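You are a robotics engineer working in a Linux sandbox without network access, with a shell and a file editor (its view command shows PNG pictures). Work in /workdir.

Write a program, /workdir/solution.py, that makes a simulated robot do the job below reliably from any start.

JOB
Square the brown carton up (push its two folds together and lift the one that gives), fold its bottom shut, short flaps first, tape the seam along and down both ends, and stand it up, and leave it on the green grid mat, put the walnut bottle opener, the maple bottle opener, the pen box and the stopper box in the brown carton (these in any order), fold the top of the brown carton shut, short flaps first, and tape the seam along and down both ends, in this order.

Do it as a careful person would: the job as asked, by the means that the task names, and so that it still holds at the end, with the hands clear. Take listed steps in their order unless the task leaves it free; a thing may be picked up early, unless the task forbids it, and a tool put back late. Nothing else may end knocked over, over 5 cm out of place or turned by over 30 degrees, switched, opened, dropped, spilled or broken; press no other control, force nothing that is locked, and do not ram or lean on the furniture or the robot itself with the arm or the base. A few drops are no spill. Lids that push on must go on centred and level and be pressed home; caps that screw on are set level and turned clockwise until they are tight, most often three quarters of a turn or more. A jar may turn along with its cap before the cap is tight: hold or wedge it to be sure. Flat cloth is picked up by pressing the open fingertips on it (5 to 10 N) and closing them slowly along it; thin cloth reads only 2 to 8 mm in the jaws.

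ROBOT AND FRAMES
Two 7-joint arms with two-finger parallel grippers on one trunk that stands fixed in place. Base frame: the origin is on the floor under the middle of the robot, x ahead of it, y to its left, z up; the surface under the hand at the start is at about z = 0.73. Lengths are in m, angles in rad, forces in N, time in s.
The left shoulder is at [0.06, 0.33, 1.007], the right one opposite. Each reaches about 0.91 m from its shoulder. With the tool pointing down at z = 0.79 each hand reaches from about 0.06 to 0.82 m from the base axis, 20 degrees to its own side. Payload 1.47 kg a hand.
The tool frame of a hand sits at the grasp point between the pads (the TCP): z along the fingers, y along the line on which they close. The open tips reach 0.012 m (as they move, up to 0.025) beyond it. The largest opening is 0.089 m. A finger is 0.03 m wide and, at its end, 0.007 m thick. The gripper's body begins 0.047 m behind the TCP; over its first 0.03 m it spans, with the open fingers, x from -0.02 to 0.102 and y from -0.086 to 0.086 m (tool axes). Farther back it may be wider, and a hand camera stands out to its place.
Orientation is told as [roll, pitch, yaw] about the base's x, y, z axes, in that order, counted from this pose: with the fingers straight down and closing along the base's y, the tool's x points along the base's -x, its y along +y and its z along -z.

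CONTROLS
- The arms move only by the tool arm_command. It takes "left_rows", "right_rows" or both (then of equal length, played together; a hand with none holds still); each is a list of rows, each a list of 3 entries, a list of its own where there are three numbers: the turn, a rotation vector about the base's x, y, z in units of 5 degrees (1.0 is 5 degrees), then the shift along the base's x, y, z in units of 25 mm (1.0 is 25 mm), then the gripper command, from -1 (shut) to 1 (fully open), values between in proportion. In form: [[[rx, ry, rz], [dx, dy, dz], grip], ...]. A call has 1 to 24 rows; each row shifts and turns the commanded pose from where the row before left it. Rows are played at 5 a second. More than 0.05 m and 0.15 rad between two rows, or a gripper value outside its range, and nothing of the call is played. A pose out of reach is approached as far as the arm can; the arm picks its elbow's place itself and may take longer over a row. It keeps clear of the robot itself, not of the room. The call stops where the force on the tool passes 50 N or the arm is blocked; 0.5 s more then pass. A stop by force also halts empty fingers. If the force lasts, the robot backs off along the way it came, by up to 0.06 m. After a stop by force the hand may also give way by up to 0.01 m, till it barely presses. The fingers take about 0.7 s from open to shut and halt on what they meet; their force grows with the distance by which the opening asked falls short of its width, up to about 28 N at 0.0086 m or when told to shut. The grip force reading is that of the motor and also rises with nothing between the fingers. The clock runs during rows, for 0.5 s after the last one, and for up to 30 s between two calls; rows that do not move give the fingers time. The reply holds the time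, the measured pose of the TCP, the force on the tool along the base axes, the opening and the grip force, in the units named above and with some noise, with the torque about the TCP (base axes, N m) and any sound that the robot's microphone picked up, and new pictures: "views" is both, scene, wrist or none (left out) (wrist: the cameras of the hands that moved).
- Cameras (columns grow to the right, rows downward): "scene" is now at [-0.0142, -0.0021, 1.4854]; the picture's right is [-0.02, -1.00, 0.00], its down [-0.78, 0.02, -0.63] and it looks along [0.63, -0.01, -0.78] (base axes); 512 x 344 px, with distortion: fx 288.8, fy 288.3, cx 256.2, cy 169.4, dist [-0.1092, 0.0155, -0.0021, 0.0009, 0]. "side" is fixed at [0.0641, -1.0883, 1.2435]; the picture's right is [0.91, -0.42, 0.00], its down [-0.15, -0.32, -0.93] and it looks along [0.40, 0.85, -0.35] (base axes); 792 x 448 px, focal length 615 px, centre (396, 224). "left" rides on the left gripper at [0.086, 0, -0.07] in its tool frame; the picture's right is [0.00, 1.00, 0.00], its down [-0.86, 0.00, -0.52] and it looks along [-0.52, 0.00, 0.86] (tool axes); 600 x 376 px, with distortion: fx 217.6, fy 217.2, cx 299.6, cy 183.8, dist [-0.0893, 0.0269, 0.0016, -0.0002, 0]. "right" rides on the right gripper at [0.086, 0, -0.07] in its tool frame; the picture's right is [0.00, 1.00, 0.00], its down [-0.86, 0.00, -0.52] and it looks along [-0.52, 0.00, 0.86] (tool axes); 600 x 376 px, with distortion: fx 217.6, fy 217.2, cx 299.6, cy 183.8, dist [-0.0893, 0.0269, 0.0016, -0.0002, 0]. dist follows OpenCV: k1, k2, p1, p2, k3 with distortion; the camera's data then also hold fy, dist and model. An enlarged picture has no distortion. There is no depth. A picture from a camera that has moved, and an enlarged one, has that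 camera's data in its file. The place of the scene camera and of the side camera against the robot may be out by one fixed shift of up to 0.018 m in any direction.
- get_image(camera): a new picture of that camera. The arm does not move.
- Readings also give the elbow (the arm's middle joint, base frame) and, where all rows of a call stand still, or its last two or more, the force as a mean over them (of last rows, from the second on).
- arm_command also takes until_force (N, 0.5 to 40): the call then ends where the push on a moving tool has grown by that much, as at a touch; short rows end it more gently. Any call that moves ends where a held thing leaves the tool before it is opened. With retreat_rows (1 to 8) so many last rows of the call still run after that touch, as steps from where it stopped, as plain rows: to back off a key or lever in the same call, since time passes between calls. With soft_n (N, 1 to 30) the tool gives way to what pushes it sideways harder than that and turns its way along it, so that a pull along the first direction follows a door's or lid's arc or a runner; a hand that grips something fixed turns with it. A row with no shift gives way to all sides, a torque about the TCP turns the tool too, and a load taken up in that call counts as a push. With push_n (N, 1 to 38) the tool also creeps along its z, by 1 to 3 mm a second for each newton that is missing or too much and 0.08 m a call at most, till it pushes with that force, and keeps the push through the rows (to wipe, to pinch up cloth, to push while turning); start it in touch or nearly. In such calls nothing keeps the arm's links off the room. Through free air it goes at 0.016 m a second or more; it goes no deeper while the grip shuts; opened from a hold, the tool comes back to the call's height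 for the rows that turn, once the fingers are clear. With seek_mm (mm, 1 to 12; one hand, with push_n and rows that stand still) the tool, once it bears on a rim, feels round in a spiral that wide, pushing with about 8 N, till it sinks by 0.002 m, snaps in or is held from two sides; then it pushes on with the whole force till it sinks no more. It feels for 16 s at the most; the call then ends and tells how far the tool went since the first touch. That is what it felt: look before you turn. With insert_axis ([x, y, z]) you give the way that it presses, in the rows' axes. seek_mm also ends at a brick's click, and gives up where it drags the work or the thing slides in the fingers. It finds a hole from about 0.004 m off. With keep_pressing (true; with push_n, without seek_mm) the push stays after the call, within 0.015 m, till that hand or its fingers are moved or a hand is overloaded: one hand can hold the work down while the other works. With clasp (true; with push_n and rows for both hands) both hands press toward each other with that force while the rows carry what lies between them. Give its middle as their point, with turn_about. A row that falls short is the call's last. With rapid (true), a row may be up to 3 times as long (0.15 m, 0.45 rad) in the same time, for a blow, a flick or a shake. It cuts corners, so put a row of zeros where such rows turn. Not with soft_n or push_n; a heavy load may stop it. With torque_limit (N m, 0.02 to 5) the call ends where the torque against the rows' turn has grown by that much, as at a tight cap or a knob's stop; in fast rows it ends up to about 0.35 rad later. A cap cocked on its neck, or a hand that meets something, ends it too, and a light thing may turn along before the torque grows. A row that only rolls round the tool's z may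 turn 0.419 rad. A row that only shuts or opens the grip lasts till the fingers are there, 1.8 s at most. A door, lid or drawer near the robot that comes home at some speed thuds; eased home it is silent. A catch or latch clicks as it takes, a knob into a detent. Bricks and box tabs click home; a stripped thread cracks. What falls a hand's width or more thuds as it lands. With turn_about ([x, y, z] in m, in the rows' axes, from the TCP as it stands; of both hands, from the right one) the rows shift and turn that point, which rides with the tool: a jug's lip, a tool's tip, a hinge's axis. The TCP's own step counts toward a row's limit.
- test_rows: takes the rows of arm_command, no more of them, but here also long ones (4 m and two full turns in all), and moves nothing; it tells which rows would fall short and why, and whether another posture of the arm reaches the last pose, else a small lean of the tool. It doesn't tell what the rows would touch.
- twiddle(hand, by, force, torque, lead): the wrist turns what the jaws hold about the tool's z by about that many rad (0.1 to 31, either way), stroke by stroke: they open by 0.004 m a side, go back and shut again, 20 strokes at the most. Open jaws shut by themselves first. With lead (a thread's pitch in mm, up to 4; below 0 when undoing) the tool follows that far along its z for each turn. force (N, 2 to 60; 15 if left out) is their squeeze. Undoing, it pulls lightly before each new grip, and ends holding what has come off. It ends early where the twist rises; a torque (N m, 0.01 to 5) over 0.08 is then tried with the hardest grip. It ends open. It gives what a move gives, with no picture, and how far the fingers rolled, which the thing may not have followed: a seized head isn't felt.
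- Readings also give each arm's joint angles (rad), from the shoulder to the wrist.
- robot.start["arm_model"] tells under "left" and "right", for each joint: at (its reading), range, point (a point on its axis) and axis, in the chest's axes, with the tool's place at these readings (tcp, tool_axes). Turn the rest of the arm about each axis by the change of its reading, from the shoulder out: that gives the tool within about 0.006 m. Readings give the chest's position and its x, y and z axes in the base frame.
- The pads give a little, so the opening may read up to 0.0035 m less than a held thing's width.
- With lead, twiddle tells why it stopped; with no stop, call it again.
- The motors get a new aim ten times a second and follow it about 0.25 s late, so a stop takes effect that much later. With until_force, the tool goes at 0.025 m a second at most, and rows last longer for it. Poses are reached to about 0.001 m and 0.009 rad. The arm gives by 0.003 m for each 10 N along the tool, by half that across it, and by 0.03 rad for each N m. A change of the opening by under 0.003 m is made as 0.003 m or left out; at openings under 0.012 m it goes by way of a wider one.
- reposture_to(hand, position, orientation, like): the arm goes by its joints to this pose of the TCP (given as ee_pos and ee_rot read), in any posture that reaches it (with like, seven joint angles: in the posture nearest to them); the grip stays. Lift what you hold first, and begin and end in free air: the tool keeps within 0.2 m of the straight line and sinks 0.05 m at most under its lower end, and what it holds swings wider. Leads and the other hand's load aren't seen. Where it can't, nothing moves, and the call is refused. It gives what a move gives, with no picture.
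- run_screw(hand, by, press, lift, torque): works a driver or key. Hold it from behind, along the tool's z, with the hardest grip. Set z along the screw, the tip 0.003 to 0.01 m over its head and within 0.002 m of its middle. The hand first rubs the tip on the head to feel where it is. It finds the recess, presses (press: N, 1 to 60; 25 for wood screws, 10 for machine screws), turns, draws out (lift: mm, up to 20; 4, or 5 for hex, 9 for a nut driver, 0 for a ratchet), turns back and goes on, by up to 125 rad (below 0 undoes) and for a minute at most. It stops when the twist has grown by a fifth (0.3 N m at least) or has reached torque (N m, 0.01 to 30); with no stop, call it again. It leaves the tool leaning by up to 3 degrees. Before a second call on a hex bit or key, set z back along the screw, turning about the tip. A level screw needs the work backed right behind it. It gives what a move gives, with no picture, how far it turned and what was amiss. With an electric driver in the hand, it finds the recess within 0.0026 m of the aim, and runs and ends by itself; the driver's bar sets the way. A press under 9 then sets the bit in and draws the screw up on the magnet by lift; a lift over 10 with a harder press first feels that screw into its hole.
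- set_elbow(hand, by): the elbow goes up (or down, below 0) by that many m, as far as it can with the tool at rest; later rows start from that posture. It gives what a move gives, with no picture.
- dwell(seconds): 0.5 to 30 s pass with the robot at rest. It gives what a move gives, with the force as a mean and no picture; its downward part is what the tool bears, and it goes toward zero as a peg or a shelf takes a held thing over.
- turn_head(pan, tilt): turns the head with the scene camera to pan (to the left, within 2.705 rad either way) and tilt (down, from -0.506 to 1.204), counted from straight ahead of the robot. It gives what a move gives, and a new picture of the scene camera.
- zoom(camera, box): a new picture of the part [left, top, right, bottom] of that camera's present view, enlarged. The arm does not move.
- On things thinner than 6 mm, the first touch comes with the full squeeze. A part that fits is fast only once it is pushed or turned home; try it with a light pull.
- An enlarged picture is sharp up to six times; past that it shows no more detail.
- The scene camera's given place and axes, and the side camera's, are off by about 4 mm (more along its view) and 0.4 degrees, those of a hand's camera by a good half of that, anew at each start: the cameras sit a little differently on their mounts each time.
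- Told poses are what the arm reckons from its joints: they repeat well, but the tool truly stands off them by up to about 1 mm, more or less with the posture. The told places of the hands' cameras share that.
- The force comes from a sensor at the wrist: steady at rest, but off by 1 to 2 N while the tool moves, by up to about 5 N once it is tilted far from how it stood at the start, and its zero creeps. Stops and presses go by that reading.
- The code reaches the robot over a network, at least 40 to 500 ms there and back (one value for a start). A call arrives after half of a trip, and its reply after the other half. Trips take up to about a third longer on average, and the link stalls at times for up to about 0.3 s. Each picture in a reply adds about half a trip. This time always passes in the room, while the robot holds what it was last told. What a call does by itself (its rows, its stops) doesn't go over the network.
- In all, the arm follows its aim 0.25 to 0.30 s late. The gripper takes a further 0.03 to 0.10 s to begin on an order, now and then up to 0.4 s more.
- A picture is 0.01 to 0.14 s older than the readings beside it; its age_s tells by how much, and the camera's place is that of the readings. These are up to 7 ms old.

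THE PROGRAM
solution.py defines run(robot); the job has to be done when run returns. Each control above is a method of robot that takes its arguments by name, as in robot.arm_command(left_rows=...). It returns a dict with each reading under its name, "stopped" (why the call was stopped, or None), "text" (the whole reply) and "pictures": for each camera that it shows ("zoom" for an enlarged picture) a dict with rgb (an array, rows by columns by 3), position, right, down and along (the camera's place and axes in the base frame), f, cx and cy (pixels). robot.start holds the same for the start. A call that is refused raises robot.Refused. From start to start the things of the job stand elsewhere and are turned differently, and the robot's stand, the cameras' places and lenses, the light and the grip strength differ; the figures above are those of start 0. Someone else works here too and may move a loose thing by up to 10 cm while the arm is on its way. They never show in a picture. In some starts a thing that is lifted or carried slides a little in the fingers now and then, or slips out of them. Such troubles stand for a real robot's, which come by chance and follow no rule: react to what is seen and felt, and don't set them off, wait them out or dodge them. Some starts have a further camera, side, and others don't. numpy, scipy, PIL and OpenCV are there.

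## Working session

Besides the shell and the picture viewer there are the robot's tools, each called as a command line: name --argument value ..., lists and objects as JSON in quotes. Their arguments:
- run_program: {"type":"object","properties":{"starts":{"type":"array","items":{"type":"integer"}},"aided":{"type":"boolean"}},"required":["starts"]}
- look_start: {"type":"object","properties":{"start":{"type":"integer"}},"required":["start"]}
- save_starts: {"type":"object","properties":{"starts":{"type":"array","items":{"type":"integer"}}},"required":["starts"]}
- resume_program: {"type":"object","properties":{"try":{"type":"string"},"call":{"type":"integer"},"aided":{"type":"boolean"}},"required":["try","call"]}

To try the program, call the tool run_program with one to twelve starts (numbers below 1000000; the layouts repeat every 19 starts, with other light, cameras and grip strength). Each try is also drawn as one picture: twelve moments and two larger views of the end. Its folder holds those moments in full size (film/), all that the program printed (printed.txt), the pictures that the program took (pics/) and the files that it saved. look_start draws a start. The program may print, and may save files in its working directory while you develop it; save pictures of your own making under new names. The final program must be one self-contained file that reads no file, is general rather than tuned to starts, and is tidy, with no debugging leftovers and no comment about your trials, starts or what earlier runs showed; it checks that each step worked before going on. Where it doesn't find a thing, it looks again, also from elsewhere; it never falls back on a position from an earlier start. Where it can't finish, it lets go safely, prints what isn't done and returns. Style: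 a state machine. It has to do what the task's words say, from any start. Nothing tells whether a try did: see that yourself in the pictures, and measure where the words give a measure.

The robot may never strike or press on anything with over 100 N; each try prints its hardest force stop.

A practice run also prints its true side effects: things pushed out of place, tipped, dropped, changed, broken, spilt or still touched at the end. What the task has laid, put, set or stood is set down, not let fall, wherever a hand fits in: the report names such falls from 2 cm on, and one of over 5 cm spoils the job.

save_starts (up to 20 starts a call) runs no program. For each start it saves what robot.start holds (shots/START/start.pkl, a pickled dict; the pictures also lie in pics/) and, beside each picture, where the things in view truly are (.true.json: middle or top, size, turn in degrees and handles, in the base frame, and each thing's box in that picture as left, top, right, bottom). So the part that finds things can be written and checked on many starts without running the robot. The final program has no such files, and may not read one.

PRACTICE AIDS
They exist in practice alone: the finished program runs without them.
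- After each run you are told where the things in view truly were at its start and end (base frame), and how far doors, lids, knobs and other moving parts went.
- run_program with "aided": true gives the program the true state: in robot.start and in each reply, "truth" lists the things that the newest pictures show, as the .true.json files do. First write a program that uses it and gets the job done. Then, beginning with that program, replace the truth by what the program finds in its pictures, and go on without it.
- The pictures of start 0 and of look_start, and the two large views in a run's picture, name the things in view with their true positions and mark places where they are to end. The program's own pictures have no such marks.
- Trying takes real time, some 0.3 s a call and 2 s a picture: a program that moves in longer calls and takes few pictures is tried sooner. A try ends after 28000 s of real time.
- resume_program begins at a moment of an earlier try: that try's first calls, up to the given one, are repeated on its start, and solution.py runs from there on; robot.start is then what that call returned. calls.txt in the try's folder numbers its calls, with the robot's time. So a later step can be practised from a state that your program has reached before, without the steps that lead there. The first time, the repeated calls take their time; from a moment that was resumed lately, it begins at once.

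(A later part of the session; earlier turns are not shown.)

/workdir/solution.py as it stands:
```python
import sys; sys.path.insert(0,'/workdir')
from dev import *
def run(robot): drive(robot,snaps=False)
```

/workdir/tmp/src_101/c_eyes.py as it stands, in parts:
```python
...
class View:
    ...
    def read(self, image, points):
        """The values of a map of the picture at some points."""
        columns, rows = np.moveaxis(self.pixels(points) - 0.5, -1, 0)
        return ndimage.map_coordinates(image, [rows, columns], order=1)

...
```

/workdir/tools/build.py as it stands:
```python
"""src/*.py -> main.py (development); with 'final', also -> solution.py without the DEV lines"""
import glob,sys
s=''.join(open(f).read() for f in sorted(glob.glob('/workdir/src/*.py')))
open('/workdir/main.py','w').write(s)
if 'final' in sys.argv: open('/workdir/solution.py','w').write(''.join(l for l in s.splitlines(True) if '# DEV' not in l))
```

```bash
cd /workdir && awk '$1>=175 && $1<=213' runs/106_start281/log.txt | grep -v "^==" | cut -c1-260
```

```text
176 pick:1783 t462 L[0.434 0.241 0.961] F[-0.1 -0.4 0.2] w89 q[0.0 -0.4 0.0 2.5 0.5 0.9 -1.5] e[-0.0 0.33 1.3] 
177 pick:1784 t463 L[0.469 0.236 0.87] F[0.2 -0.2 0.6] w70 
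179 pick:1796 t466 L[0.479 0.211 0.815] F[0.1 -0.3 0.5] w70 
180 pick:1797 t470 L[0.487 0.186 0.761] F[0.6 0.1 0.5] w70 
181 pick:1798 t472 L[0.487 0.187 0.761] F[-0.1 -0.1 0.3] w43 
182 pick:1801 t475 L[0.435 0.24 0.962] F[0.1 -0.3 -0.7] w43  [map in [9, 0, 26]]
183 to_hub:1849 t476 L[0.523 0.181 1.02] F[0.1 -0.7 -0.5] w43 q[-0.0 -0.1 0.1 2.1 0.6 1.0 -1.5] e[0.08 0.32 1.3] 
185 reaching_in:1867 t481 L[0.557 -0.166 0.985] F[0.2 -0.3 -0.3] w42 bb90? fb90 lb89? lw89 rb89 map[2, -46, 233]/0/3 c[0.625, -0.129, 0.78] y-75.0 t90 [map in [13, 0, 33]]
186 reaching_in:1869 t489 L[0.544 -0.169 0.801] F[0.0 -0.4 -0.5] w42 bb90 fb90 lb89 lw89? rb89 map[-10, -48, 51]/7/30 c[0.624, -0.131, 0.78] y-75.0 t90 [map in [20, 0, 32]]
187 set_down:1822 t490 L[0.544 -0.169 0.801] F[0.1 -0.5 -0.4] w42 
188 set_down:1823 t492 L[0.544 -0.17 0.793] F[0.0 -0.3 -0.5] w42 bb90 fb90 lb89 lw89? rb89 map[-10, -48, 43]/7/27 c[0.624, -0.131, 0.78] y-75.0 t90 stopped in row 5 (left hand): the force on the tool changed by as much as was asked; the c
189 set_down:1822 t494 L[0.544 -0.17 0.793] F[0.1 -0.3 -0.5] w42 bb90 fb90 lb89 lw89? rb89 map[-10, -48, 42]/7/27 c[0.624, -0.131, 0.78] y-75.0 t90
190 set_down:1823 t495 L[0.544 -0.17 0.792] F[-0.6 -0.4 -1.0] w42 bb90 fb90 lb89 lw89? rb89 map[-10, -46, 41]/7/26 c[0.624, -0.132, 0.78] y-75.0 t90 stopped in row 3 (left hand): the force on the tool changed by as much as was asked; the c
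191 reaching_in:1874 t499 L[0.556 -0.166 0.985] F[-0.5 -0.6 -0.3] w42 bb90? fb90 lb89? lw89 rb89 map[3, -48, 237]/0/29 c[0.624, -0.132, 0.78] y-75.0 t90
193 review_goods:1050 t501 L[0.557 -0.166 1.02] F[0.0 0.1 -0.6] w42 bb90? fb90 lb89? lw89 rb89 map[3, -48, 271]/0/29 c[0.624, -0.132, 0.78] y-75.0 t90
194 fetch:1835 t504 L[0.43 0.116 0.961] F[0.0 0.2 -0.1] w42 q[0.2 -0.4 0.3 2.6 0.4 0.6 -0.6] e[-0.01 0.33 1.3] bb90 fb90 lb89 lw89 rb89? c[0.624, -0.132, 0.78] y-75.0 t90
195 fetch:1836 t506 L[0.494 0.064 0.8] F[0.2 0.3 -0.4] w42 
196 set_down:1822 t507 L[0.494 0.065 0.8] F[0.0 0.4 -0.5] w42 
197 set_down:1823 t511 L[0.494 0.065 0.765] F[-0.1 0.0 0.9] w41  [map in [15, 0, 33]] stopped in row 14 (left hand): the force on the tool changed by as much as was asked; the 
198 set_down:1828 t513 L[0.495 0.065 0.765] F[0.1 0.2 0.3] w50  [map at [513, 45, 741] y-136 t0]
199 fetch:1839 t517 L[0.431 0.115 0.961] F[0.2 0.2 0.2] w50 
200 pick:1783 t518 L[0.431 0.115 0.961] F[0.0 0.2 0.2] w50 q[0.2 -0.4 0.3 2.6 0.5 0.6 -0.6] e[-0.01 0.33 1.3] 
201 pick:1784 t520 L[0.458 0.101 0.869] F[-0.2 0.2 0.3] w70 
203 pick:1796 t522 L[0.482 0.077 0.814] F[0.0 0.1 0.6] w59 
204 pick:1797 t526 L[0.5 0.06 0.761] F[0.0 0.3 0.5] w59 
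205 pick:1798 t528 L[0.5 0.059 0.761] F[-0.1 0.4 0.7] w43 
206 pick:1801 t531 L[0.435 0.111 0.961] F[0.3 0.2 -0.9] w43  [map in [10, 0, 26]]
207 to_hub:1849 t534 L[0.522 0.181 1.02] F[-0.1 0.0 -0.4] w43 q[-0.0 -0.1 0.1 2.1 0.6 1.0 -1.5] e[0.07 0.32 1.3] 
209 reaching_in:1867 t538 L[0.557 -0.169 0.985] F[-0.1 -0.1 -0.5] w43 bb90? fb90 lb89? lw89 rb89 map[2, -40, 236]/0/5 c[0.624, -0.132, 0.78] y-75.0 t90
210 reaching_in:1869 t546 L[0.544 -0.173 0.801] F[0.0 -0.5 -0.3] w43 bb90 fb90 lb89 lw89? rb89 map[-11, -40, 52]/7/10 c[0.623, -0.131, 0.78] y-75.0 t90
211 set_down:1822 t548 L[0.544 -0.173 0.801] F[0.1 -0.1 -0.2] w43 bb90 fb90 lb89 lw89? rb89 map[-11, -40, 51]/7/10 c[0.623, -0.131, 0.78] y-75.0 t90
212 set_down:1823 t551 L[0.544 -0.174 0.771] F[-0.3 -0.4 -0.3] w43 bb90 fb90 lb89 lw89? rb89 map[-11, -41, 22]/7/10 c[0.622, -0.132, 0.78] y-75.0 t90 stopped in row 13 (left hand): the force on the tool changed by as much as was asked; the 
213 set_down:1828 t554 L[0.544 -0.173 0.771] F[0.4 -0.3 0.3] w51 bb90 fb90 lb89 lw89? rb89 map[-10, -41, 18]/8/0 c[0.62, -0.132, 0.78] y-75.0 t90 [map at [547, -194, 748] y-157 t0]
```

```bash
cd /workdir && python3 tools/build.py final && cp solution.py tmp/final_107.py && rm -rf tmp/src_107 && cp -r src tmp/src_107 && wc -l solution.py && awk 'length>120' solution.py | wc -l && python3 -m pyflakes solution.py 2>&1 | head; grep -n -i -E "open\(|pickle|truth|DEV|debug|run ?[0-9]|start [0-9]|trial" solution.py | head; sed -n 1,410p solution.py
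```

```text
1942 solution.py
0
python3.13: No module named pyflakes
698:            numbers = settle(lambda trial: self.misses(model(trial), edges) / (reach / 4), numbers, start, spread)
777:            numbers = settle(lambda trial: misses(trial) / scale, numbers, start, spread)
"""Squares, tapes, fills and closes a carton with two arms and a tape gun."""
import re
from collections import Counter, namedtuple
from contextlib import contextmanager, suppress
from functools import partial
from itertools import product

import cv2
import numpy as np
from scipy import ndimage
from scipy.optimize import least_squares
from scipy.spatial.transform import Rotation

DEG = np.pi / 180
EX, EY, EZ = np.eye(3)
HANDS = ('left', 'right')
SIDE = {'left': 1, 'right': -1}
HAND_DOWN = np.diag([-1.0, 1.0, -1.0])
WIDEST = 0.089
FINGER_HALF = 0.015
# How far the wrist is behind the TCP, and its least and greatest distance from the shoulder.
WRIST, FOLDED, REACH = 0.247, 0.217, 0.705
TABLE = 0.73

# The carton, between the middles of its boards.
HALF_LONG, HALF_WIDE, HALF_HIGH, FLAP, BOARD = 0.1118, 0.077, 0.048, 0.076, 0.0036
TOP, END = HALF_HIGH + BOARD / 2, HALF_LONG + BOARD / 2
ON_FLAPS = TABLE + FLAP + HALF_HIGH
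WORK_YAW = 15
MAT = (0.3, 0.45)

# The tape gun in its own frame: x from the handle to the nose, z up as it lies.
GUN_HEIGHT = 0.029
GUN_GRASP = np.array([-0.0605, -0.017, 0.003])
GUN_ROLLER = np.array([0.141, -0.051, 0.0])
ROLLER_RADIUS = 0.012
TAIL = 0.043


class Trouble(Exception):
    """A step did not go as planned."""


# ---------------------------------------------------------------- geometry

def vec(*numbers):
    return np.array(numbers, float)


def unit(v):
    return v / (np.linalg.norm(v, axis=-1, keepdims=True) + 1e-12)


def sin(degrees):
    return np.sin(degrees * DEG)


def cos(degrees):
    return np.cos(degrees * DEG)


def turn(axis, degrees):
    return Rotation.from_rotvec(np.asarray(axis, float) * degrees * DEG).as_matrix()


def turn_vector(rotation):
    return Rotation.from_matrix(rotation).as_rotvec()


def tool(along, camera):
    """The hand's axes, with its fingers along one direction and its camera toward another."""
    z = unit(along)
    x = unit(camera - z * (camera @ z))
    return np.column_stack([x, np.cross(z, x), z])


def leaning(camera, toward, degrees):
    """A hand that points down, with its wrist leaning toward a level direction."""
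    return turn(unit(np.cross(EZ, toward)), degrees) @ tool(-EZ, camera)


def tip_reach(width):
    """How far the fingertips stand beyond the TCP at an opening."""
    return np.interp(width, [0, 0.03, 0.05, 0.07, WIDEST], [0.025, 0.025, 0.023, 0.019, 0.012])


class Place:
    """A level frame: where a thing is and how it is turned; also the carton's shear, and what the gun rests on."""

    def __init__(self, x, y, z, yaw, shear=90.0, rest='plate'):
        self.point, self.yaw, self.shear, self.rest = vec(x, y, z), yaw, shear, rest
        self.axes = turn(EZ, yaw)
        self.ex, self.ey, _ = self.axes.T

    def at(self, x, y, z):
        return self.point + self.axes @ vec(x, y, z)

    def local(self, points):
        return (points - self.point) @ self.axes


# ---------------------------------------------------------------- motion

# Joint angles about which the arms work.
POSTURE = {
    'park': {'left': [-0.3, 0.0, 0.0, 2.1, 0.0, 1.0, -0.6], 'right': [0.3, 0.0, 0.0, 2.1, 0.0, 1.0, 0.6]},
    'lookout': {'left': [0.5, 0.0, -0.2, 1.9, 0.0, 1.2, -2.6], 'right': [-0.3, 0.1, 0.0, 1.8, 0.0, 1.3, 2.7]},
    'fold': {'left': [0.5, 0.6, 0.1, 1.6, 0.0, 0.9, 2.2], 'right': [0.0, 0.5, -0.2, 1.8, 0.1, 1.1, 1.4]},
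    'upend': [-0.2, 0.5, 1.2, 2.4, 0.3, -0.8, -1.8],
    'pinch': {'left': [0.3, 0.6, 0.3, 1.3, 0.0, 0.9, 0.8], 'right': [0.0, 0.4, 0.0, 1.5, 0.0, 1.1, 0.0]},
    'gun': [-0.3, 0.3, 0.0, 1.8, 0.0, 0.9, 2.5],
    'tipped': [-0.7, 0.5, 0.1, 1.8, 0.5, 1.2, 2.2],
    'tape': [-0.3, 0.38, -0.2, 2.32, 0.05, -0.7, 1.3],
    'aside': [0.1, 0.12, -0.2, 1.23, 0.2, 1.76, -1.4],
    'fill': [-0.3, 0.2, 0.0, 1.8, 0.0, 1.1, 0.0],
    'clasp': {'left': [0.6, 0.3, -0.3, 2.3, 1.9, 1.1, -2.5], 'right': [-0.6, 0.9, 0.4, 1.4, 0.6, 1.5, -2.2]},
}
PARK = {'left': vec(0.36, 0.52, 1.12), 'right': vec(0.36, -0.56, 1.12)}
ASIDE = vec(0.55, 0.33, 1.2)
LOOKOUT = {'left': vec(0.45, 0.05, 1.06), 'right': vec(0.48, -0.52, 1.06)}


class Chain:
    """The kinematics of one arm, used to pick postures that keep clear of the joints' limits."""

    def __init__(self, model, chest, chest_axes):
        self.zero = np.array(model['at'])
        self.low, self.high = np.array(model['range']).T
        self.points = chest + np.array(model['point']) @ chest_axes
        self.axes = np.array(model['axis']) @ chest_axes
        self.tcp = chest + np.array(model['tcp']) @ chest_axes
        self.tool = (np.array(model['tool_axes']) @ chest_axes).T

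    def forward(self, joints):
        """The TCP, the tool's axes, the Jacobian and the joints' places at some joint angles."""
        turns = Rotation.from_rotvec(self.axes * (joints - self.zero)[:, None]).as_matrix()
        rotation, shift, points, axes = np.eye(3), np.zeros(3), [], []
        for point, axis, turned in zip(self.points, self.axes, turns):
            points.append(rotation @ point + shift)
            axes.append(rotation @ axis)
            shift, rotation = shift + rotation @ (point - turned @ point), rotation @ turned
        tcp = rotation @ self.tcp + shift
        jacobian = np.vstack([np.cross(axes, tcp - points).T, 0.3 * np.array(axes).T])
        return tcp, rotation @ self.tool, jacobian, points

    def solve(self, point, axes, seed, ease=True):
        """The joint angles near the seed that reach a pose, eased off their limits; None if there are none."""
        joints = np.clip(seed, self.low, self.high)
        for count in range(0 if ease else 15, 60):
            tcp, rotation, jacobian, _ = self.forward(joints)
            error = np.r_[point - tcp, 0.3 * turn_vector(axes @ rotation.T)]
            if count >= 15 and np.linalg.norm(error) < 3e-4:
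                return joints
            away = 2 * (np.clip(joints, self.low + 0.2, self.high - 0.2) - joints) * (count < 15)
            if ease and count >= 15:
                jacobian = jacobian * (np.abs(joints - np.clip(joints, self.low + 0.03, self.high - 0.03)) == 0)
            inverse = jacobian.T @ np.linalg.inv(jacobian @ jacobian.T + 1e-4 * np.eye(6))
            step = inverse @ (error - jacobian @ away) + away
            joints = np.clip(joints + step * min(1, 0.3 / (np.abs(step).max() + 1e-9)), self.low, self.high)
        return None


class Aim:
    """A waypoint of a hand; what is left out stays as it is."""

    def __init__(self, point=None, axes=None, width=None, rows=1):
        self.point, self.axes, self.width, self.rows = point, axes, width, rows


class Arms:
    """Keeps the commanded poses of the hands and turns waypoints into rows."""

    def __init__(self, robot):
        self.robot = robot
        self.reading = robot.start
        chest = np.array(robot.start['chest position']), np.array(robot.start['chest axes'])
        self.chain = {hand: Chain(robot.start['arm_model'][hand], *chest) for hand in HANDS}
        self.point, self.axes, self.loads = {}, {}, {}
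        self.sounds = ''
        self.opening = {hand: self.width(hand) for hand in HANDS}
        for hand in HANDS:
            self.sync(hand)

    def pose(self, hand):
        turned = Rotation.from_euler('xyz', self.reading[hand + '_ee_rot']).as_matrix()
        return np.array(self.reading[hand + '_ee_pos']), turned @ HAND_DOWN

    def force(self, hand):
        return np.array(self.reading[hand + '_ft_force'])

    def width(self, hand):
        return self.reading[hand + '_gripper_width']

    def joints(self, hand):
        return np.array(self.reading[hand + '_joint angles'])

    def spare_reach(self, hand, aim):
        """How much farther from the shoulder the wrist could be in a pose."""
        return REACH - np.linalg.norm(aim.point - WRIST * aim.axes[:, 2] - self.chain[hand].points[1])

    def leeway(self, hand, aim):
        """How far the arm stays from being stretched out or folded up, on the last of its way to a grip."""
        spare = [self.spare_reach(hand, Aim(aim.point - back * aim.axes[:, 2], aim.axes)) for back in (0, 0.06, 0.12)]
        return min(*spare, REACH - FOLDED - max(spare))

    def homeward(self, hand, point):
        """The level direction from a point to the shoulder."""
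        return unit((self.chain[hand].points[1] - point) * (1, 1, 0))

    def over(self, hand, aim):
        """A point in free air over a pose."""
        return aim.point - 0.1 * aim.axes[:, 2] + 0.11 * EZ + 0.04 * self.homeward(hand, aim.point)

    def reachable(self, hand, aim):
        """A pose, drawn back toward the robot where the arm is too short for it."""
        return Aim(aim.point - 1.2 * max(0.0, 0.02 - self.spare_reach(hand, aim)) * EX, aim.axes, aim.width)

    def balls(self, camera):
        """Balls (x, y, z, radius) that cover those parts of the arms that a camera may see."""
        balls = []
        for hand in HANDS:
            point, axes = self.pose(hand)
            half, tip = self.width(hand) / 2, tip_reach(self.width(hand))
            parts = [(x, side * (half + y), z, radius) for side in (1, -1) for x in (-0.009, 0.009) for y, z, radius in
                     ((0.003, tip - 0.005, 0.01), (0.004, tip - 0.017, 0.011), (0.008, tip - 0.032, 0.015),
                      (0.018, -0.035, 0.02), (0.02, -0.055, 0.025))]
            if camera != hand:
                parts += [(0, 0, z, 0.06) for z in (-0.095, -0.13, -0.17, -0.21)] + [(0.085, 0, -0.09, 0.04)]
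                joints = self.chain[hand].forward(self.joints(hand))[3]
                balls += [(*centre, 0.075) for first, last in zip(joints, joints[1:])
                          for centre in np.linspace(first, last, 7)]
            balls += [(*(point + axes @ part[:3]), part[3]) for part in parts]
        return np.array(balls)

    def heard(self, sound):
        """Whether a sound was picked up since this was last asked."""
        sounds, self.sounds = self.sounds, ''
        return sound in sounds

    def sync(self, hand):
        """Takes a hand's measured pose as its commanded one."""
        self.point[hand], self.axes[hand] = self.pose(hand)

    def _rows(self, paths, step, swing):
        """Cuts the paths into rows; each row comes with the state that it ends in."""
        state = {hand: (self.point[hand], self.axes[hand], self.opening[hand]) for hand in paths}
        rows = {hand: [] for hand in paths}
        for index in range(max(map(len, paths.values()))):
            legs, count = {}, 1
            for hand, path in paths.items():
                aim = path[index] if index < len(path) else Aim()
                point, axes, width = state[hand]
                shift = np.zeros(3) if aim.point is None else aim.point - point
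                twist = np.zeros(3) if aim.axes is None else turn_vector(aim.axes @ axes.T)
                legs[hand] = shift, twist, width if aim.width is None else aim.width
                length = max(np.linalg.norm(shift) / step, np.linalg.norm(twist) / swing)
                count = max(count, aim.rows, int(np.ceil(length - 1e-6)))
            for hand, (shift, twist, width) in legs.items():
                grip = float(np.clip(2 * width / WIDEST - 1, -1, 1))
                row = [(twist / count / (5 * DEG)).tolist(), (shift / count / 0.025).tolist(), grip]
                for _ in range(count):
                    point, axes, _ = state[hand]
                    state[hand] = point + shift / count, turn(twist, 1 / count / DEG) @ axes, width
                    rows[hand].append((row, state[hand]))
        return rows

    def move(self, step=0.04, swing=0.12, rest=0, touch=None, **paths):
        """Runs each named hand through its waypoints. Tells whether a touch ended the move."""
        paths = {hand: list(path) for hand, path in paths.items()}
        if rest:
            longest = max(map(len, paths.values()))
            for path in paths.values():
                path += [Aim()] * (longest - len(path)) + [Aim(rows=rest)]
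        rows = self._rows(paths, step, swing)
        options = {} if touch is None else {'until_force': touch}
        for first in range(0, max(map(len, rows.values())), 24):
            part = {hand: rows[hand][first:first + 24] for hand in rows}
            self.reading = self.robot.arm_command(
                **{hand + '_rows': [row for row, _ in part[hand]] for hand in part}, **options)
            self.sounds += ' '.join(re.findall('^heard.*', self.reading['text'], re.MULTILINE))
            for hand in part:
                self.point[hand], self.axes[hand], self.opening[hand] = part[hand][-1][1]
            why = self.reading['stopped']
            if why:
                for hand in HANDS:
                    self.sync(hand)
            self.check_loads()
            if why:
                if 'left the tool' in why:
                    reached = first + int(re.search(r'\d+', why).group()) - 1
                    return self.move(step, swing, 0, touch,
                                     **{hand: [Aim(*state) for _, state in rows[hand][reached:]] for hand in rows})
                if touch is None:
                    raise Trouble(why)
                return True
            for hand in part:
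                self._check_arrival(hand)
        return False

    def check_loads(self):
        """Notices a held thing that has slipped out."""
        for hand, (name, width) in list(self.loads.items()):
            if self.width(hand) < width / 2:
                del self.loads[hand]
                raise Trouble(f'the {name} slipped out of the {hand} hand')

    def _check_arrival(self, hand):
        slack = 0.005 + 0.0008 * np.linalg.norm(self.force(hand))
        miss = np.linalg.norm(self.pose(hand)[0] - self.point[hand])
        if miss > slack:
            self.sync(hand)
            if miss > 0.03:
                raise Trouble(f'the {hand} hand fell short by {miss:.3f} m')

    def go(self, hand, *path, **options):
        return self.move(**{hand: path}, **options)

    def shift(self, hand, by, **options):
        return self.go(hand, Aim(self.point[hand] + by), **options)

    def grasp(self, hand, name, least, most):
        """Shuts the fingers on a thing of a known width, which from then on is watched for slipping out."""
        self.go(hand, Aim(width=0, rows=5))
        if not least < self.width(hand) < most:
            raise Trouble(f'the {hand} hand did not get hold of the {name}')
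        self.loads[hand] = name, self.width(hand)

    def release(self, hand, width):
        self.loads.pop(hand, None)
        self.go(hand, Aim(width=width, rows=4))

    def approach(self, newtons=6, **paths):
        """A slow move on which nothing ought to be met."""
        if self.move(step=0.005, swing=0.05, touch=newtons, **paths):
            raise Trouble('a hand met something on its way')

    def wind(self, hand, aim, **options):
        """Goes straight to a pose in free air, rolling the wrist the way round that keeps it off its limit."""
        point, axes, chain = self.point[hand], self.axes[hand], self.chain[hand]
        normal = np.cross(axes[:, 2], aim.axes[:, 2])
        tilt = np.arctan2(np.linalg.norm(normal), axes[:, 2] @ aim.axes[:, 2]) / DEG
        normal = unit(normal)
        roll = turn_vector((turn(normal, tilt) @ axes).T @ aim.axes)[2] / DEG

        def path(degrees):
            return [Aim(point + (aim.point - point) * k,
                        turn(normal, tilt * k) @ axes @ turn(EZ, degrees * k), aim.width)
                    for k in np.linspace(0, 1, int(abs(degrees) / 25) + 2)[1:]]

        def room(waypoints):
            joints = self.joints(hand)
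            for waypoint in waypoints:
                joints = chain.solve(waypoint.point, waypoint.axes, joints, ease=False)
                if joints is None:
                    return -1.0
            return chain.high[6] - abs(joints[6])

        short, long = path(roll), path(roll - np.copysign(360, roll))
        self.go(hand, *(short if room(short) >= min(0.3, room(long)) else long), **options)

    def swing_to(self, hand, point, axes, like, splits=3):
        """Goes by the joints to a pose in free air, in a posture like the given one; in parts, if it swings wide."""
        chain, start = self.chain[hand], self.joints(hand)
        solved = chain.solve(point, axes, np.array(like))
        goal = np.array(like) if solved is None else solved
        way = np.array([chain.forward(joints)[0] for joints in np.linspace(start, goal, 9)])
        sag = way[[0, -1], 2].min() - way[:, 2].min()
        bow = np.linalg.norm(way - np.linspace(way[0], way[-1], 9), axis=1).max()
        if not splits or solved is None or (sag < 0.025 and bow < 0.2):
            angles = Rotation.from_matrix(axes @ HAND_DOWN).as_euler('xyz')
            try:
                self.reading = self.robot.reposture_to(
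                    hand=hand, position=point.tolist(), orientation=angles.tolist(), like=goal.tolist())
            except self.robot.Refused:
                if not splits:
                    raise
            else:
                self.sync(hand)
                self.check_loads()
                if self.reading['stopped']:
                    raise Trouble(f"a change of posture was stopped: {self.reading['stopped']}")
                return
        between = (start + goal) / 2
        between += np.linalg.pinv(chain.forward(between)[2][:3]) @ ((sag + 0.03) * EZ)
        self.swing_to(hand, *chain.forward(between)[:2], between, splits - 1)
        self.swing_to(hand, point, axes, goal, splits - 1)

    def park(self, *hands):
        for hand in hands:
            self.swing_to(hand, PARK[hand], tool(-EZ, EX), POSTURE['park'][hand])

    def press(self, hand, way, newtons, free, stiffness, most):
        """Creeps along a direction till the push over the free reading is as asked. Returns the way gone."""
        gone = 0.0
        for _ in range(14):
            lack = newtons + (self.force(hand) - free) @ way
            if -0.4 * newtons < lack < 0.2 * newtons:
                return gone
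            step = np.clip(lack / stiffness, -0.004, 0.004)
            gone += step
            if gone > most:
                break
            self.shift(hand, step * way, rest=2)
        raise Trouble(f'the {hand} hand found nothing to press on')


# ---------------------------------------------------------------- the things

FLAT, FLAT_SHEAR = (0.246, 0.372), 2
OPEN, SHORTS_IN, HALF_SHUT, SHUT = (0, 0, 0, 0), (10, 50, 10, 50), (35, 52, 35, 52), (90, 90, 90, 90)
```

```bash
cd /workdir && sed -n 410,915p solution.py
```

```text
OPEN, SHORTS_IN, HALF_SHUT, SHUT = (0, 0, 0, 0), (10, 50, 10, 50), (35, 52, 35, 52), (90, 90, 90, 90)
GUN = 'tape gun'
GUN_HOLD = tool(-EZ, -EX)
UPRIGHT, TIPPED = (0, 0), 40
HANDLE = 0.131, 0.021, -0.0875, -0.017
PLATE = [(-0.042, -0.035), (-0.042, 0.024), (0.07, 0.024), (0.15, -0.057)]

# What the gun may rest on: how far it is then rolled and its nose raised, where it is gripped, and its thickness there.
Rest = namedtuple('Rest', 'rolled raised grasp thick')
RESTS = {
    'plate': Rest(0, 0, GUN_GRASP, 0.022),
    'hub': Rest(180, 0, (-0.132, 0.017, 0.003), 0.022),
    'rim': Rest(-90, 22, (0.036, 0, 0.076), 0.054),
    'roller': Rest(90, 7, (0.036, 0, 0.076), 0.054),
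    'nose': Rest(-90, -50, (-0.067, 0, 0.165), 0.034),
}

# A good's size; its berth in the carton; where along it and at what pitch it is held; the hand's roll in the berth.
Good = namedtuple('Good', 'size berth offset pitch roll')
GOODS = {
    'maple bottle opener': Good((0.128, 0.048, 0.022), (-0.016, -0.04), -0.011, 25, 10),
    'stopper box': Good((0.095, 0.044, 0.038), (0.035, 0.053), 0.014, 0, -18),
    'walnut bottle opener': Good((0.128, 0.048, 0.022), (-0.016, -0.04), -0.011, 25, 10),
    'pen box': Good((0.15, 0.04, 0.026), (-0.016, -0.025), 0.0, 25, 10),
}
BERTH_YAW = 7
FLOOR = np.dstack([*np.mgrid[-0.07:0.071:0.002, -0.104:0.105:0.002], np.full((71, 105), -0.02)])
OPENER_SIDE = [(-0.064, 0.009), (-0.055, 0.0165), (0.025, 0.024), (0.048, 0.024), (0.059, 0.019), (0.064, 0.01)]

# A colour is a stroke of some radius in the plane of log(red / green) and log(green / blue); the table is at zero.
COLOURS = {
    'table': ((0.0, 0.0), (0.0, 0.0), 0.17),
    'mat': ((-0.42, 0.14), (-0.8, 0.2), 0.25),
    'carton': ((0.19, 0.29), (0.45, 0.9), 0.18),
    GUN: ((0.42, 0.85), (1.0, 0.14), 0.42),
    'handle': ((0.55, 0.12), (1.15, 0.15), 0.24),
    'maple bottle opener': ((0.06, 0.16), (0.12, 0.21), 0.09),
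    'walnut bottle opener': ((0.15, 0.04), (0.24, 0.12), 0.095),
    'pen box': ((-0.13, -0.26), (-0.45, -0.53), 0.17),
    'stopper box': ((0.38, -0.03), (0.9, 0.03), 0.2),
}


# A shape is a list of convex bodies, each given by its corners. One with only four is a cover that hides the others.

def rectangle(long, wide, x=0.0, y=0.0):
    return [(x + i * long / 2, y + j * wide / 2) for i, j in ((1, 1), (-1, 1), (-1, -1), (1, -1))]


def prism(place, outline, low, high):
    flat = np.array(outline) @ place.axes.T[:2] + place.point * (1, 1, 0)
    return np.vstack([flat + low * EZ, flat + high * EZ])


def mat_shape(place):
    return [prism(place, rectangle(*MAT), TABLE, TABLE + 0.0005)]


def good_shape(name, place, cut=0.0):
    """A good, less some share of its height at the foot."""
    long, wide, high = GOODS[name].size
    outline = [(x, side * y) for x, y in OPENER_SIDE for side in (1, -1)] if 'opener' in name else rectangle(long, wide)
    return [prism(place, outline, TABLE + cut * high, TABLE + high)]


def gun_shape(place):
    """The gun's roll and handle, and its plate unless that is under them."""
    rolled, raised, *_ = RESTS[place.rest]
    axes = place.axes @ turn(EY, -raised) @ turn(EX, rolled)
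    roll = [(0.036 + 0.054 * cos(angle), 0.009 + 0.054 * sin(angle)) for angle in range(0, 360, 15)]
    bodies = [np.array([(x, y, z) for z in levels for x, y in outline]) @ axes.T for outline, levels in
              ((roll, (-0.024, 0.024)), (rectangle(*HANDLE), (-0.013, 0.013)), (PLATE, [-GUN_HEIGHT]))]
    middle = vec(*place.point[:2], TABLE - np.vstack(bodies)[:, 2].min())
    return [middle + body for body in (bodies if rolled else bodies[:-1])]


def carton_shape(middle, axes, shear, flaps):
    """The carton's walls and its eight flaps. The near, left, far and right upper ones are folded in by some angles."""
    inner = np.array(rectangle(-0.15, -0.22))[[0, 3, 2, 1]] @ [[sin(shear), -cos(shear), 0], EY]
    walls, bodies = [], []
    for first, last, high, angle in zip(inner, np.roll(inner, -1, axis=0), (0.048, 0.044) * 2, flaps):
        along = unit(last - first)
        inward = vec(along[1], -along[0], 0)
        board = np.array([first, last, last - BOARD * inward, first - BOARD * inward])
        walls += [board + high * EZ, board - high * EZ]
        board = board + 0.003 * np.outer([1, -1, -1, 1], along)
        for hinge, way in ((high, cos(angle) * EZ + sin(angle) * inward), (-high, -EZ)):
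            bodies.append(np.vstack([board, board + FLAP * way]) + hinge * EZ)
    return [middle + body @ axes.T for body in (np.vstack(walls), *bodies)]


def lying_shape(place):
    """The carton on one of its long walls; its place is under the middle of that wall."""
    middle = place.at(0, -0.075 * cos(place.shear), BOARD + 0.075 * sin(place.shear))
    return carton_shape(middle, np.column_stack([EZ, place.ey, -place.ex]), place.shear, OPEN)


def standing_shape(place, flaps):
    """The carton on its lower flaps, or on its bottom if it stands too low for that."""
    shape = carton_shape(place.point, place.axes, place.shear, flaps)
    return shape if place.point[2] > TABLE + 2 * HALF_HIGH else shape[:1] + shape[1::2]


def clearance(place, size, points):
    """The least level distance of some points from a rectangle."""
    over = np.abs(place.local(points)[:, :2]) - np.array(size) / 2
    return (np.linalg.norm(np.maximum(over, 0), axis=1) + np.minimum(over.max(axis=1), 0)).min()


def apart(first, second):
    """How far two places of a thing are apart, a turn counted by the way that its ends go; the ends are alike."""
    return np.linalg.norm((first.point - second.point)[:2]) + 0.08 * abs(sin(first.yaw - second.yaw))


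def gun_moved(first, second):
    way = max(np.linalg.norm(first.at(x, 0, 0) - second.at(x, 0, 0)) for x in (-0.08, 0.08))
    return way > 0.03 or first.rest != second.rest


def gun_grip(gun, pitch, roll):
    """A hand round the gun, with its wrist leaning toward the nose and toward the gun's right."""
    rest, axes = RESTS[gun.rest], gun.axes @ turn(EX, roll) @ turn(EY, pitch) @ GUN_HOLD
    return Aim(gun.at(*rest.grasp) - 0.02 * abs(sin(roll)) * axes[:, 2], axes, rest.thick + 0.028)


def gun_posture(gun):
    """Joint angles for a grip on the gun. The wrist can follow a large turn of it only one way round."""
    *arm, roll = POSTURE['gun']
    return [*arm, roll if cos(gun.yaw) > cos(35) else roll - gun.yaw % 360 * DEG]


def footprint(shape):
    """Points close together all round the foot of a shape."""
    feet = [np.float32(body[:, :2]) for body in shape]
    hulls = [np.pad(cv2.convexHull(foot)[:, 0], ((0, 0), (0, 1))) for foot in feet]
    return np.vstack([np.linspace(first, last, 2 + int(np.linalg.norm(last - first) / 0.01))
                      for hull in hulls for first, last in zip(hull, np.roll(hull, 1, axis=0))])


# ---------------------------------------------------------------- seeing

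# Where a thing was seen and in what form; how many points of its outline agree less those that don't, and their share.
Sighting = namedtuple('Sighting', 'place form score share')
PLAIN, DIM = 0.55, 0.42


class View:
    """A picture with its camera. A fault is the camera's shift and turn off its told pose, in its own axes."""

    def __init__(self, camera, picture, balls, white=None):
        self.camera, self.picture = camera, picture
        self.told = np.array(picture['position']), np.array([picture[key] for key in ('right', 'down', 'along')]).T
        self.lens = np.array([[picture['f'], 0, picture['cx']],
                              [0, picture.get('fy', picture['f']), picture['cy']],
                              [0, 0, 1]])
        self.dist = np.zeros(5) if picture.get('dist') is None else np.array(picture['dist'], float)
        self.correct(np.zeros(6))
        light = np.log(cv2.GaussianBlur(picture['rgb'].astype(np.float32), (0, 0), 0.7) + 6)
        self.tint = light[..., :2] - light[..., 1:]
        self.free = self._free_of(balls)
        self.white = self._table_tint(light[..., 1]) if white is None else white
        self.maps = {}

    def correct(self, fault):
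        eye, axes = self.told
        self.eye, self.axes = eye + axes @ fault[:3], axes @ Rotation.from_rotvec(fault[3:]).as_matrix()

    def _free_of(self, balls):
        """One where no part of the arms is in the picture."""
        height, width = self.tint.shape[:2]
        grid = np.stack(np.meshgrid(np.arange(2.0, width, 4), np.arange(2.0, height, 4)), -1)
        flat = cv2.undistortPoints(grid.reshape(-1, 1, 2), self.lens, self.dist).reshape(grid.shape)
        rays = unit(np.dstack([flat, np.ones(grid.shape[:2])])) @ self.axes.T
        centres = balls[:, :3] - self.eye
        near = np.sqrt(np.maximum((centres ** 2).sum(1) - balls[:, 3] ** 2, 0))
        free = ~((rays @ centres.T > near) & (near > 0)).any(axis=2)
        return cv2.resize(free.astype(np.float32), (width, height), interpolation=cv2.INTER_NEAREST)

    def _table_tint(self, light):
        points = vec(*product(np.arange(0.4, 0.75, 0.008), np.arange(-0.6, 0.35, 0.008), [TABLE]))
        red, blue, light, free = (self.read(image, points) for image in (*cv2.split(self.tint), light, self.free))
        plain = (free > 0.99) & (np.abs(red) < 0.17) & (np.abs(blue) < 0.22)
        if plain.sum() < 50:
            raise Trouble('the table is not in sight')
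        plain &= light >= np.percentile(light[plain], 30)
        return vec(np.median(red[plain]), np.median(blue[plain]))

    def pixels(self, points):
        """Where some points are in the picture."""
        x, y, z = np.moveaxis((points - self.eye) @ self.axes, -1, 0)
        x, y = np.clip([x, y] / np.maximum(z, 1e-3), -3, 3)
        k1, k2, p1, p2, k3 = self.dist
        r2 = x * x + y * y
        gain = 1 + r2 * (k1 + r2 * (k2 + r2 * k3))
        bent = [x * gain + 2 * p1 * x * y + p2 * (r2 + 2 * x * x), y * gain + p1 * (r2 + 2 * y * y) + 2 * p2 * x * y]
        return np.stack(bent, -1) * self.lens.diagonal()[:2] + self.lens[:2, 2]

    def read(self, image, points):
        """The values of a map of the picture at some points."""
        columns, rows = np.moveaxis(self.pixels(points) - 0.5, -1, 0)
        return ndimage.map_coordinates(image, [rows, columns], order=1)

    def likeness(self, colour):
        """A map that is 1 where the picture has the colour, -1 where it has not, and 0 where it does not tell."""
        if colour not in self.maps:
            first, last, radius = map(np.array, COLOURS[colour])
            stroke, off = last - first, self.tint - self.white - first
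            off = off - np.clip(off @ stroke / (stroke @ stroke + 1e-9), 0, 1)[..., None] * stroke
            like = np.clip(2.5 * (1 - np.linalg.norm(off, axis=2) / radius), -1, 1) * self.free
            if colour == 'mat':
                like = (like - self.likeness('table')) / 2
            if colour == GUN and self.camera in HANDS:
                # From above, the glossy roll may look as pale as the carton.
                like = np.maximum(like, self.likeness('carton'))
            self.maps[colour] = like
        return self.maps[colour]

    def rim(self, shape, spacing):
        """Points of a shape's outline as seen from here, as weights of its corners, with their outward normals."""
        corners = np.vstack(shape)
        pick, rays = np.eye(len(corners)), corners - self.eye
        weights, normals, cones = [], [], []
        for body in np.split(np.arange(len(corners)), np.cumsum([len(body) for body in shape])[:-1]):
            flat = rays[body] @ tool(rays[body].mean(0), vec(0.6, 0.8, 0))
            hull = body[cv2.convexHull(np.float32(flat[:, :2] / flat[:, 2:]), returnPoints=False).ravel()]
            cones.append(unit(np.cross(rays[np.roll(hull, -1)], rays[hull])))
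            for first, last, normal in zip(hull, np.roll(hull, -1), cones[-1]):
                count = int(np.linalg.norm(corners[last] - corners[first]) / spacing + 0.7) * (len(body) > 4)
                for share in (np.arange(count) + 0.5) / max(count, 1):
                    weights.append((1 - share) * pick[first] + share * pick[last])
                    normals.append(normal)
        weights, normals = np.array(weights), np.array(normals)
        beyond = weights @ rays + 0.0007 * normals
        bare = np.all([(beyond @ cone.T).max(axis=1) > 0 for cone in cones], axis=0)
        return weights[bare], normals[bare]

    def edges(self, shape, colour, reach):
        """The planes through the camera in which a colour ends near a shape's outline, and how many were looked for."""
        weights, normals = self.rim(shape, 0.005)
        points = weights @ np.vstack(shape)
        offsets = np.arange(-reach - 0.003, reach + 0.00301, 0.0005)
        across = points[:, None] + offsets[:, None] * normals[:, None]
        sums = np.cumsum(self.read(self.likeness(colour), across), axis=1)
        steps = (2 * sums[:, 6:-6] - sums[:, :-12] - sums[:, 12:]) / 6
        offsets = offsets[6:-6] + 0.00025
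        best = np.argmax(steps - 0.3 * np.abs(offsets) / reach, axis=1)
        in_sight = self.read(self.free, across).min(axis=1) > 0.5
        found = in_sight & (steps[np.arange(len(best)), best] > (1.25 if colour == 'mat' else 0.9))
        rays = unit(self._halfway(points + offsets[best, None] * normals, normals) - self.eye)
        planes = unit(normals - rays * (normals * rays).sum(1, keepdims=True)) @ self.axes
        return weights[found], planes[found], in_sight.sum()

    def _halfway(self, points, normals):
        """Moves points that are near an edge to where the colours of its two sides are mixed evenly."""
        half = 3 * np.linalg.norm(points - self.eye, axis=1, keepdims=True) / self.lens[0, 0] * normals
        across = points[:, None] + np.linspace(-1, 1, 13)[:, None] * half[:, None]
        rgb = np.dstack([self.read(plane, across) for plane in cv2.split(self.picture['rgb'].astype(np.float32))])
        rgb -= rgb[:, -2:].mean(1, keepdims=True)
        inner = rgb[:, :2].mean(1, keepdims=True)
        share = np.clip((rgb * inner).sum(2) / ((inner ** 2).sum(2) + 1), 0, 1).mean(1, keepdims=True)
        return points + (2 * share - 1) * 13 / 12 * half

    def misses(self, shape, edges):
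        """How far a shape's outline is off the edges that were seen."""
        weights, planes, _ = edges
        return ((weights @ np.vstack(shape) - self.eye) @ self.axes * planes).sum(1)

    def search(self, model, colour, guesses, span):
        """The best of some guesses at a model's numbers, each tried all over a span of x and y, the first two."""
        like, best = self.likeness(colour), (-np.inf, None)
        shifts = vec(*product(np.arange(-span[0], span[0], 0.005), np.arange(-span[1], span[1], 0.005), [0]))
        if len(guesses) > 1:
            probes = model(guesses[0])[0].mean(0) + np.pad(rectangle(0.03, 0.03) + [(0, 0)], ((0, 0), (0, 1)))
            shifts = shifts[self.read(like, probes + shifts[:, None]).max(axis=1) > -0.3]
        for guess in guesses if len(shifts) else ():
            shape = model(guess)
            weights, normals = self.rim(shape, np.ptp(np.vstack(shape), axis=0).max() / 12)
            points = weights @ np.vstack(shape) + shifts[:, None]
            scores = (self.read(like, points - 0.005 * normals) - self.read(like, points + 0.006 * normals)).mean(1)
            if scores.max() > best[0]:
                best = scores.max(), guess + np.pad(shifts[scores.argmax(), :2], (0, len(guess) - 2))
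        return best[1]

    def fit(self, model, colour, start, spread):
        """Refines a model's numbers. Also tells how many points of its outline agree, and how many are in sight."""
        numbers = start
        for reach in (0.012, 0.008, 0.004):
            edges = self.edges(model(numbers), colour, reach)
            numbers = settle(lambda trial: self.misses(model(trial), edges) / (reach / 4), numbers, start, spread)
        return numbers, (np.abs(self.misses(model(numbers), edges)) < 0.002).sum(), edges[2]


def settle(misses, numbers, start, spread):
    """The numbers that make the misses least, outliers aside, and stay within about a spread of the start."""
    def terms(scaled):
        miss = misses(start + scaled * spread)
        return np.r_[np.sign(miss) * np.sqrt(np.log1p(miss ** 2)), scaled]

    return start + least_squares(terms, (numbers - start) / spread, method='lm', max_nfev=30 * len(start)).x * spread


def newcomer(before, after):
    """Where, in the carton's frame, the largest patch of its floor lies that has changed its look; None if none has."""
    change = after - before
    change -= np.median(change, axis=(0, 1))
    changed = np.hypot(change.mean(axis=2) / 0.35, np.linalg.norm(np.diff(change), axis=2) / 0.15) > 1
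    patches, count = ndimage.label(ndimage.binary_opening(changed, iterations=3))
    cells = max((FLOOR[patches == patch + 1] for patch in range(count)), key=len, default=())
    if len(cells) < 200:
        return None
    (xx, xy), (_, yy) = np.cov(cells[:, :2].T)
    return Place(*cells.mean(axis=0), np.arctan2(-2 * xy, yy - xx) / 2 / DEG)


class Eyes:
    """Finds the things by laying their shapes over the pictures."""

    def __init__(self, robot, arms):
        self.robot, self.arms = robot, arms
        self.faults = {camera: np.zeros(6) for camera in ('scene', *HANDS)}
        self.white = {}
        self.scene = None

    def view(self, camera, picture):
        view = View(camera, picture, self.arms.balls(camera), self.white.get(camera))
        self.white[camera] = view.white
        view.correct(self.faults[camera])
        return view

    def glance(self, hand):
        return self.view(hand, self.robot.get_image(camera=hand)['pictures'][hand])

    def face_table(self):
        self.scene = self.view('scene', self.robot.turn_head(pan=-0.12, tilt=0.88)['pictures']['scene'])

    def zoom(self, corners, margin):
        """An enlarged picture of the scene round some corners."""
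        around = np.vstack([corners + vec(x, y, 0) for x, y in rectangle(2 * margin, 2 * margin)])
        pixels = np.clip(self.scene.pixels(around), 0, self.scene.free.shape[::-1])
        box = [*np.floor(pixels.min(0)), *np.ceil(pixels.max(0))]
        return self.view('scene', self.robot.zoom(camera='scene', box=[int(side) for side in box])['pictures']['zoom'])

    def calibrate(self, views):
        """Finds the mat, and the faults of the cameras with which all views agree on its outline."""
        def model(numbers):
            return mat_shape(Place(*numbers[:2], TABLE, numbers[2]))

        def posed(numbers):
            self.faults = dict(zip(self.faults, numbers[3:].reshape(3, 6)))
            for view in views:
                view.correct(self.faults[view.camera])
            return model(numbers)

        def misses(numbers):
            shape = posed(numbers)
            return np.concatenate([view.misses(shape, marks) for view, marks in zip(views, edges)])

        def guess(view, near, span):
            return view.search(model, 'mat', [near], (span, span))

        rough = guess(self.scene, vec(0.56, -0.16, 0), 0.2)
        views = views + [self.zoom(model(rough)[0], 0.03)]
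        own = [view.fit(model, 'mat', guess(view, rough, 0.04), vec(0.01, 0.01, 1))[0] for view in views]
        edges = [view.edges(model(numbers), 'mat', 0.006) for view, numbers in zip(views, own)]
        numbers = start = np.r_[np.median(own[:-1], axis=0), np.zeros(18)]
        spread = np.r_[0.02, 0.02, 2, [0.012] * 3, [0.004] * 3, ([0.002] * 3 + [0.003] * 3) * 2]
        for scale in (0.01, 0.002, 0.001):
            numbers = settle(lambda trial: misses(trial) / scale, numbers, start, spread)
            edges = [view.edges(posed(numbers), 'mat', 0.004) for view in views]
        if (np.abs(misses(numbers)) < 0.002).sum() < 150:
            raise Trouble('the mat was not found')
        self.scene.correct(self.faults['scene'])
        return Place(*numbers[:2], TABLE, numbers[2])

    def locate(self, view, shape_at, colour, guesses, span, spread):
        """The place of a shape in a view, or None. Its numbers are x, y, yaw and whatever else the shape takes."""
        def model(numbers):
            return shape_at(Place(numbers[0], numbers[1], TABLE, numbers[2]), *numbers[3:])

        numbers = view.search(model, colour, guesses, span)
        if numbers is None:
            return None
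        numbers, agreed, in_sight = view.fit(model, colour, numbers, vec(0.02, 0.02, *spread))
        share = agreed / max(in_sight, len(view.rim(model(numbers), 0.005)[0]) / 2)
        return Sighting(Place(*numbers[:2], TABLE, numbers[2]), numbers[3:], 2 * agreed - in_sight, share)

    def views(self, shape, margin, above=None, free=None):
        """Views of a shape, one after the other: from a hand that is above it, from the head, and from a free hand."""
        if above:
            yield self.glance(above)
            self.arms.shift(above, 0.04 * (EZ - EX))
            yield self.glance(above)
        yield from (self.zoom(np.vstack(shape), wider) for wider in (margin, margin + 0.1))
        if free:
            self.arms.swing_to(free, LOOKOUT[free], HAND_DOWN, POSTURE['lookout'][free])
            self.arms.go(free, Aim(width=WIDEST, rows=4))
            view = self.glance(free)
            self.arms.park(free)
            yield view

    def seek(self, name, views, guess, span, turns, shape_at, colour, forms=((),), spread=(), least=PLAIN):
        """Looks in one view after the other till a thing is plainly seen, and takes the form of it that fits best."""
        sightings = []
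        for view in views:
            for form in forms:
                guesses = [vec(*guess.point[:2], guess.yaw + by, *form) for by in turns]
                sightings.append(self.locate(view, shape_at, colour, guesses, span, (8, *spread)))
            sightings = [sighting for sighting in sightings if sighting and sighting.share >= least]
            if any(sighting.share >= PLAIN for sighting in sightings):
                break
        if not sightings:
            raise Trouble(f'the {name} was not found')
        return max(sightings, key=lambda sighting: (sighting.share >= PLAIN, sighting.score))

    def good(self, name, guess, span=(0.12, 0.12), **hands):
        """A good. On the mat its sides take on the mat's colour, so its top alone is tried too."""
        turns = range(0, 360, 9) if 'opener' in name else range(-90, 90, 6)
        views = self.views(good_shape(name, guess), max(span) - 0.03, **hands)
        return self.seek(name, views, guess, span, turns, partial(good_shape, name), name,
                         [[0], [0.95]], [0.001], DIM).place

    def gun(self, guess, span=(0.12, 0.12), rests=tuple(RESTS), **hands):
        """The tape gun on the table, and what it rests on."""
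        def lying(place, rest):
            return Place(*place.point[:2], TABLE + GUN_HEIGHT, place.yaw, rest=rests[round(rest)])

        def shape_at(place, rest):
            return gun_shape(lying(place, rest))

        views = self.views(gun_shape(guess), max(0.03, max(span) - 0.06), **hands)
        place, form, *_ = self.seek(GUN, views, guess, span, range(-180, 180, 6), shape_at, GUN,
                                    [[rest] for rest in range(len(rests))], [0.001], DIM)
        return lying(place, *form)

    def gun_in_hand(self):
        """Where the handle shows the right hand to be on the gun: x, y and z, then its pitch and yaw."""
        point, axes = self.arms.pose('right')
        handle = prism(Place(0, 0, 0, 0), rectangle(*HANDLE), -0.0105, 0.0115)

        def model(numbers):
            hold = turn(EZ, numbers[4]) @ turn(EY, numbers[3]) @ GUN_HOLD
            return [point + (handle - numbers[:3]) @ hold @ axes.T]

        for _ in range(2):
            view = self.glance('right')
            fits = [view.fit(model, 'handle', vec(*GUN_GRASP, pitch, 0), vec(0.004, 0.003, 0.004, 8, 3))
                    for pitch in (0, -8)]
            numbers, agreed, in_sight = max(fits, key=lambda fit: 2 * fit[1] - fit[2])
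            if agreed > 0.6 * in_sight:
                return numbers
        raise Trouble('the tape gun is not in the fingers as it should be')

    def tape_shares(self, box, hand):
        """How much of the nearer half of the seam, and of the top of the end wall under a hand, has tape on it."""
        view, side = self.glance(hand), SIDE[hand]
        seam = [box.at(0, side * along, TOP) for along in np.linspace(0, 0.1, 21)]
        wall = [box.at(0, side * END, TOP - down) for down in np.linspace(0.01, 0.03, 11)]
        warmth = cv2.GaussianBlur(view.tint.sum(2), (0, 0), 1)
        shares = []
        for line in (seam, wall):
            across = view.read(warmth, np.array(line)[:, None] + np.outer([-0.045, -0.008, 0.008, 0.045], box.ex))
            shares.append(np.mean(across[:, 1:3].min(axis=1) - across[:, ::3].mean(axis=1) > 0.15))
        return shares

    def contents(self, box):
        """The logarithm of the colours all over the carton's floor, as the left hand's camera shows them."""
        view = self.glance('left')
        light = np.log(cv2.GaussianBlur(view.picture['rgb'].astype(np.float32), (0, 0), 1.2) + 6)
        return np.dstack([view.read(plane, box.point + FLOOR @ box.axes.T) for plane in cv2.split(light)])

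    def lying_carton(self, guess, **hands):
        """The carton on a long wall. The more it is thought to be open, the freer is its shear."""
        def shape_at(place, shear):
            return lying_shape(Place(*place.point, place.yaw, shear))

        views = self.views(lying_shape(guess), 0.08, **hands)
        place, form, *_ = self.seek('lying carton', views, guess, (0.16, 0.16), range(-45, 46, 3), shape_at, 'carton',
                                    [[guess.shear]], [np.clip(guess.shear - FLAT_SHEAR, 0.01, 15)])
        return Place(*place.point, place.yaw, max(form[0], FLAT_SHEAR))

    def any_carton(self, guess):
        """The unfolded carton, whether it lies or stands on its flaps."""
        def shape_at(place, shear, stands):
            if stands > 0.5:
                return standing_shape(Place(*place.point[:2], ON_FLAPS, place.yaw, shear), OPEN)
            return lying_shape(Place(*place.point, place.yaw, max(shear, 1)))

        forms = [(FLAT_SHEAR, 0), (15, 0), (30, 0), (60, 0), (90, 0), (30, 1), (60, 1), (90, 1)]
        views = self.views(mat_shape(guess), 0.08, free='left')
        place, (shear, stands), *_ = self.seek('carton', views, guess, (0.2, 0.25), range(-48, 49, 6), shape_at,
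                                               'carton', forms, [15, 0.001])
        return Place(*place.point[:2], ON_FLAPS if stands > 0.5 else TABLE, place.yaw, max(shear, FLAT_SHEAR))

    def standing_carton(self, guess, *flaps, **hands):
        """The standing carton, and the angles of its upper flaps, which are about like one of the given sets."""
        def shape_at(place, shear, *angles):
            return standing_shape(Place(*place.point[:2], guess.point[2], place.yaw, shear), angles)

        views = self.views(standing_shape(guess, flaps[0]), 0.03, **hands)
        forms, spread = [(guess.shear, *angles) for angles in flaps], [3 + abs(90 - guess.shear) / 3, 8, 8, 8, 8]
        place, form, *_ = self.seek('standing carton', views, guess, (0.12, 0.12), range(-24, 25, 4), shape_at,
                                    'carton', forms, spread)
        return Place(*place.point[:2], guess.point[2], place.yaw, form[0]), form[1:]


# ---------------------------------------------------------------- the job
```

```bash
cd /workdir && sed -i 's/lambda trial: self.misses(model(trial), edges)/lambda values: self.misses(model(values), edges)/; s/lambda trial: misses(trial)/lambda values: misses(values)/' src/c_eyes.py && python3 tools/build.py && python3 tools/build.py final && cp solution.py tmp/final_107.py && rm -rf tmp/src_107 && cp -r src tmp/src_107 && awk 'length>120' solution.py | wc -l && grep -c trial solution.py; python3 -c "import ast;ast.parse(open('solution.py').read());print('ok')"; tail -8 solution.py
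```

```text
0
0
ok
        print('Not done: ' + '; '.join(left) if left else 'The job is done.')
        return 'stop'


def run(robot):
    job, state = Job(robot), 'survey'
    while state != 'stop':
        state = job.step(state)
```

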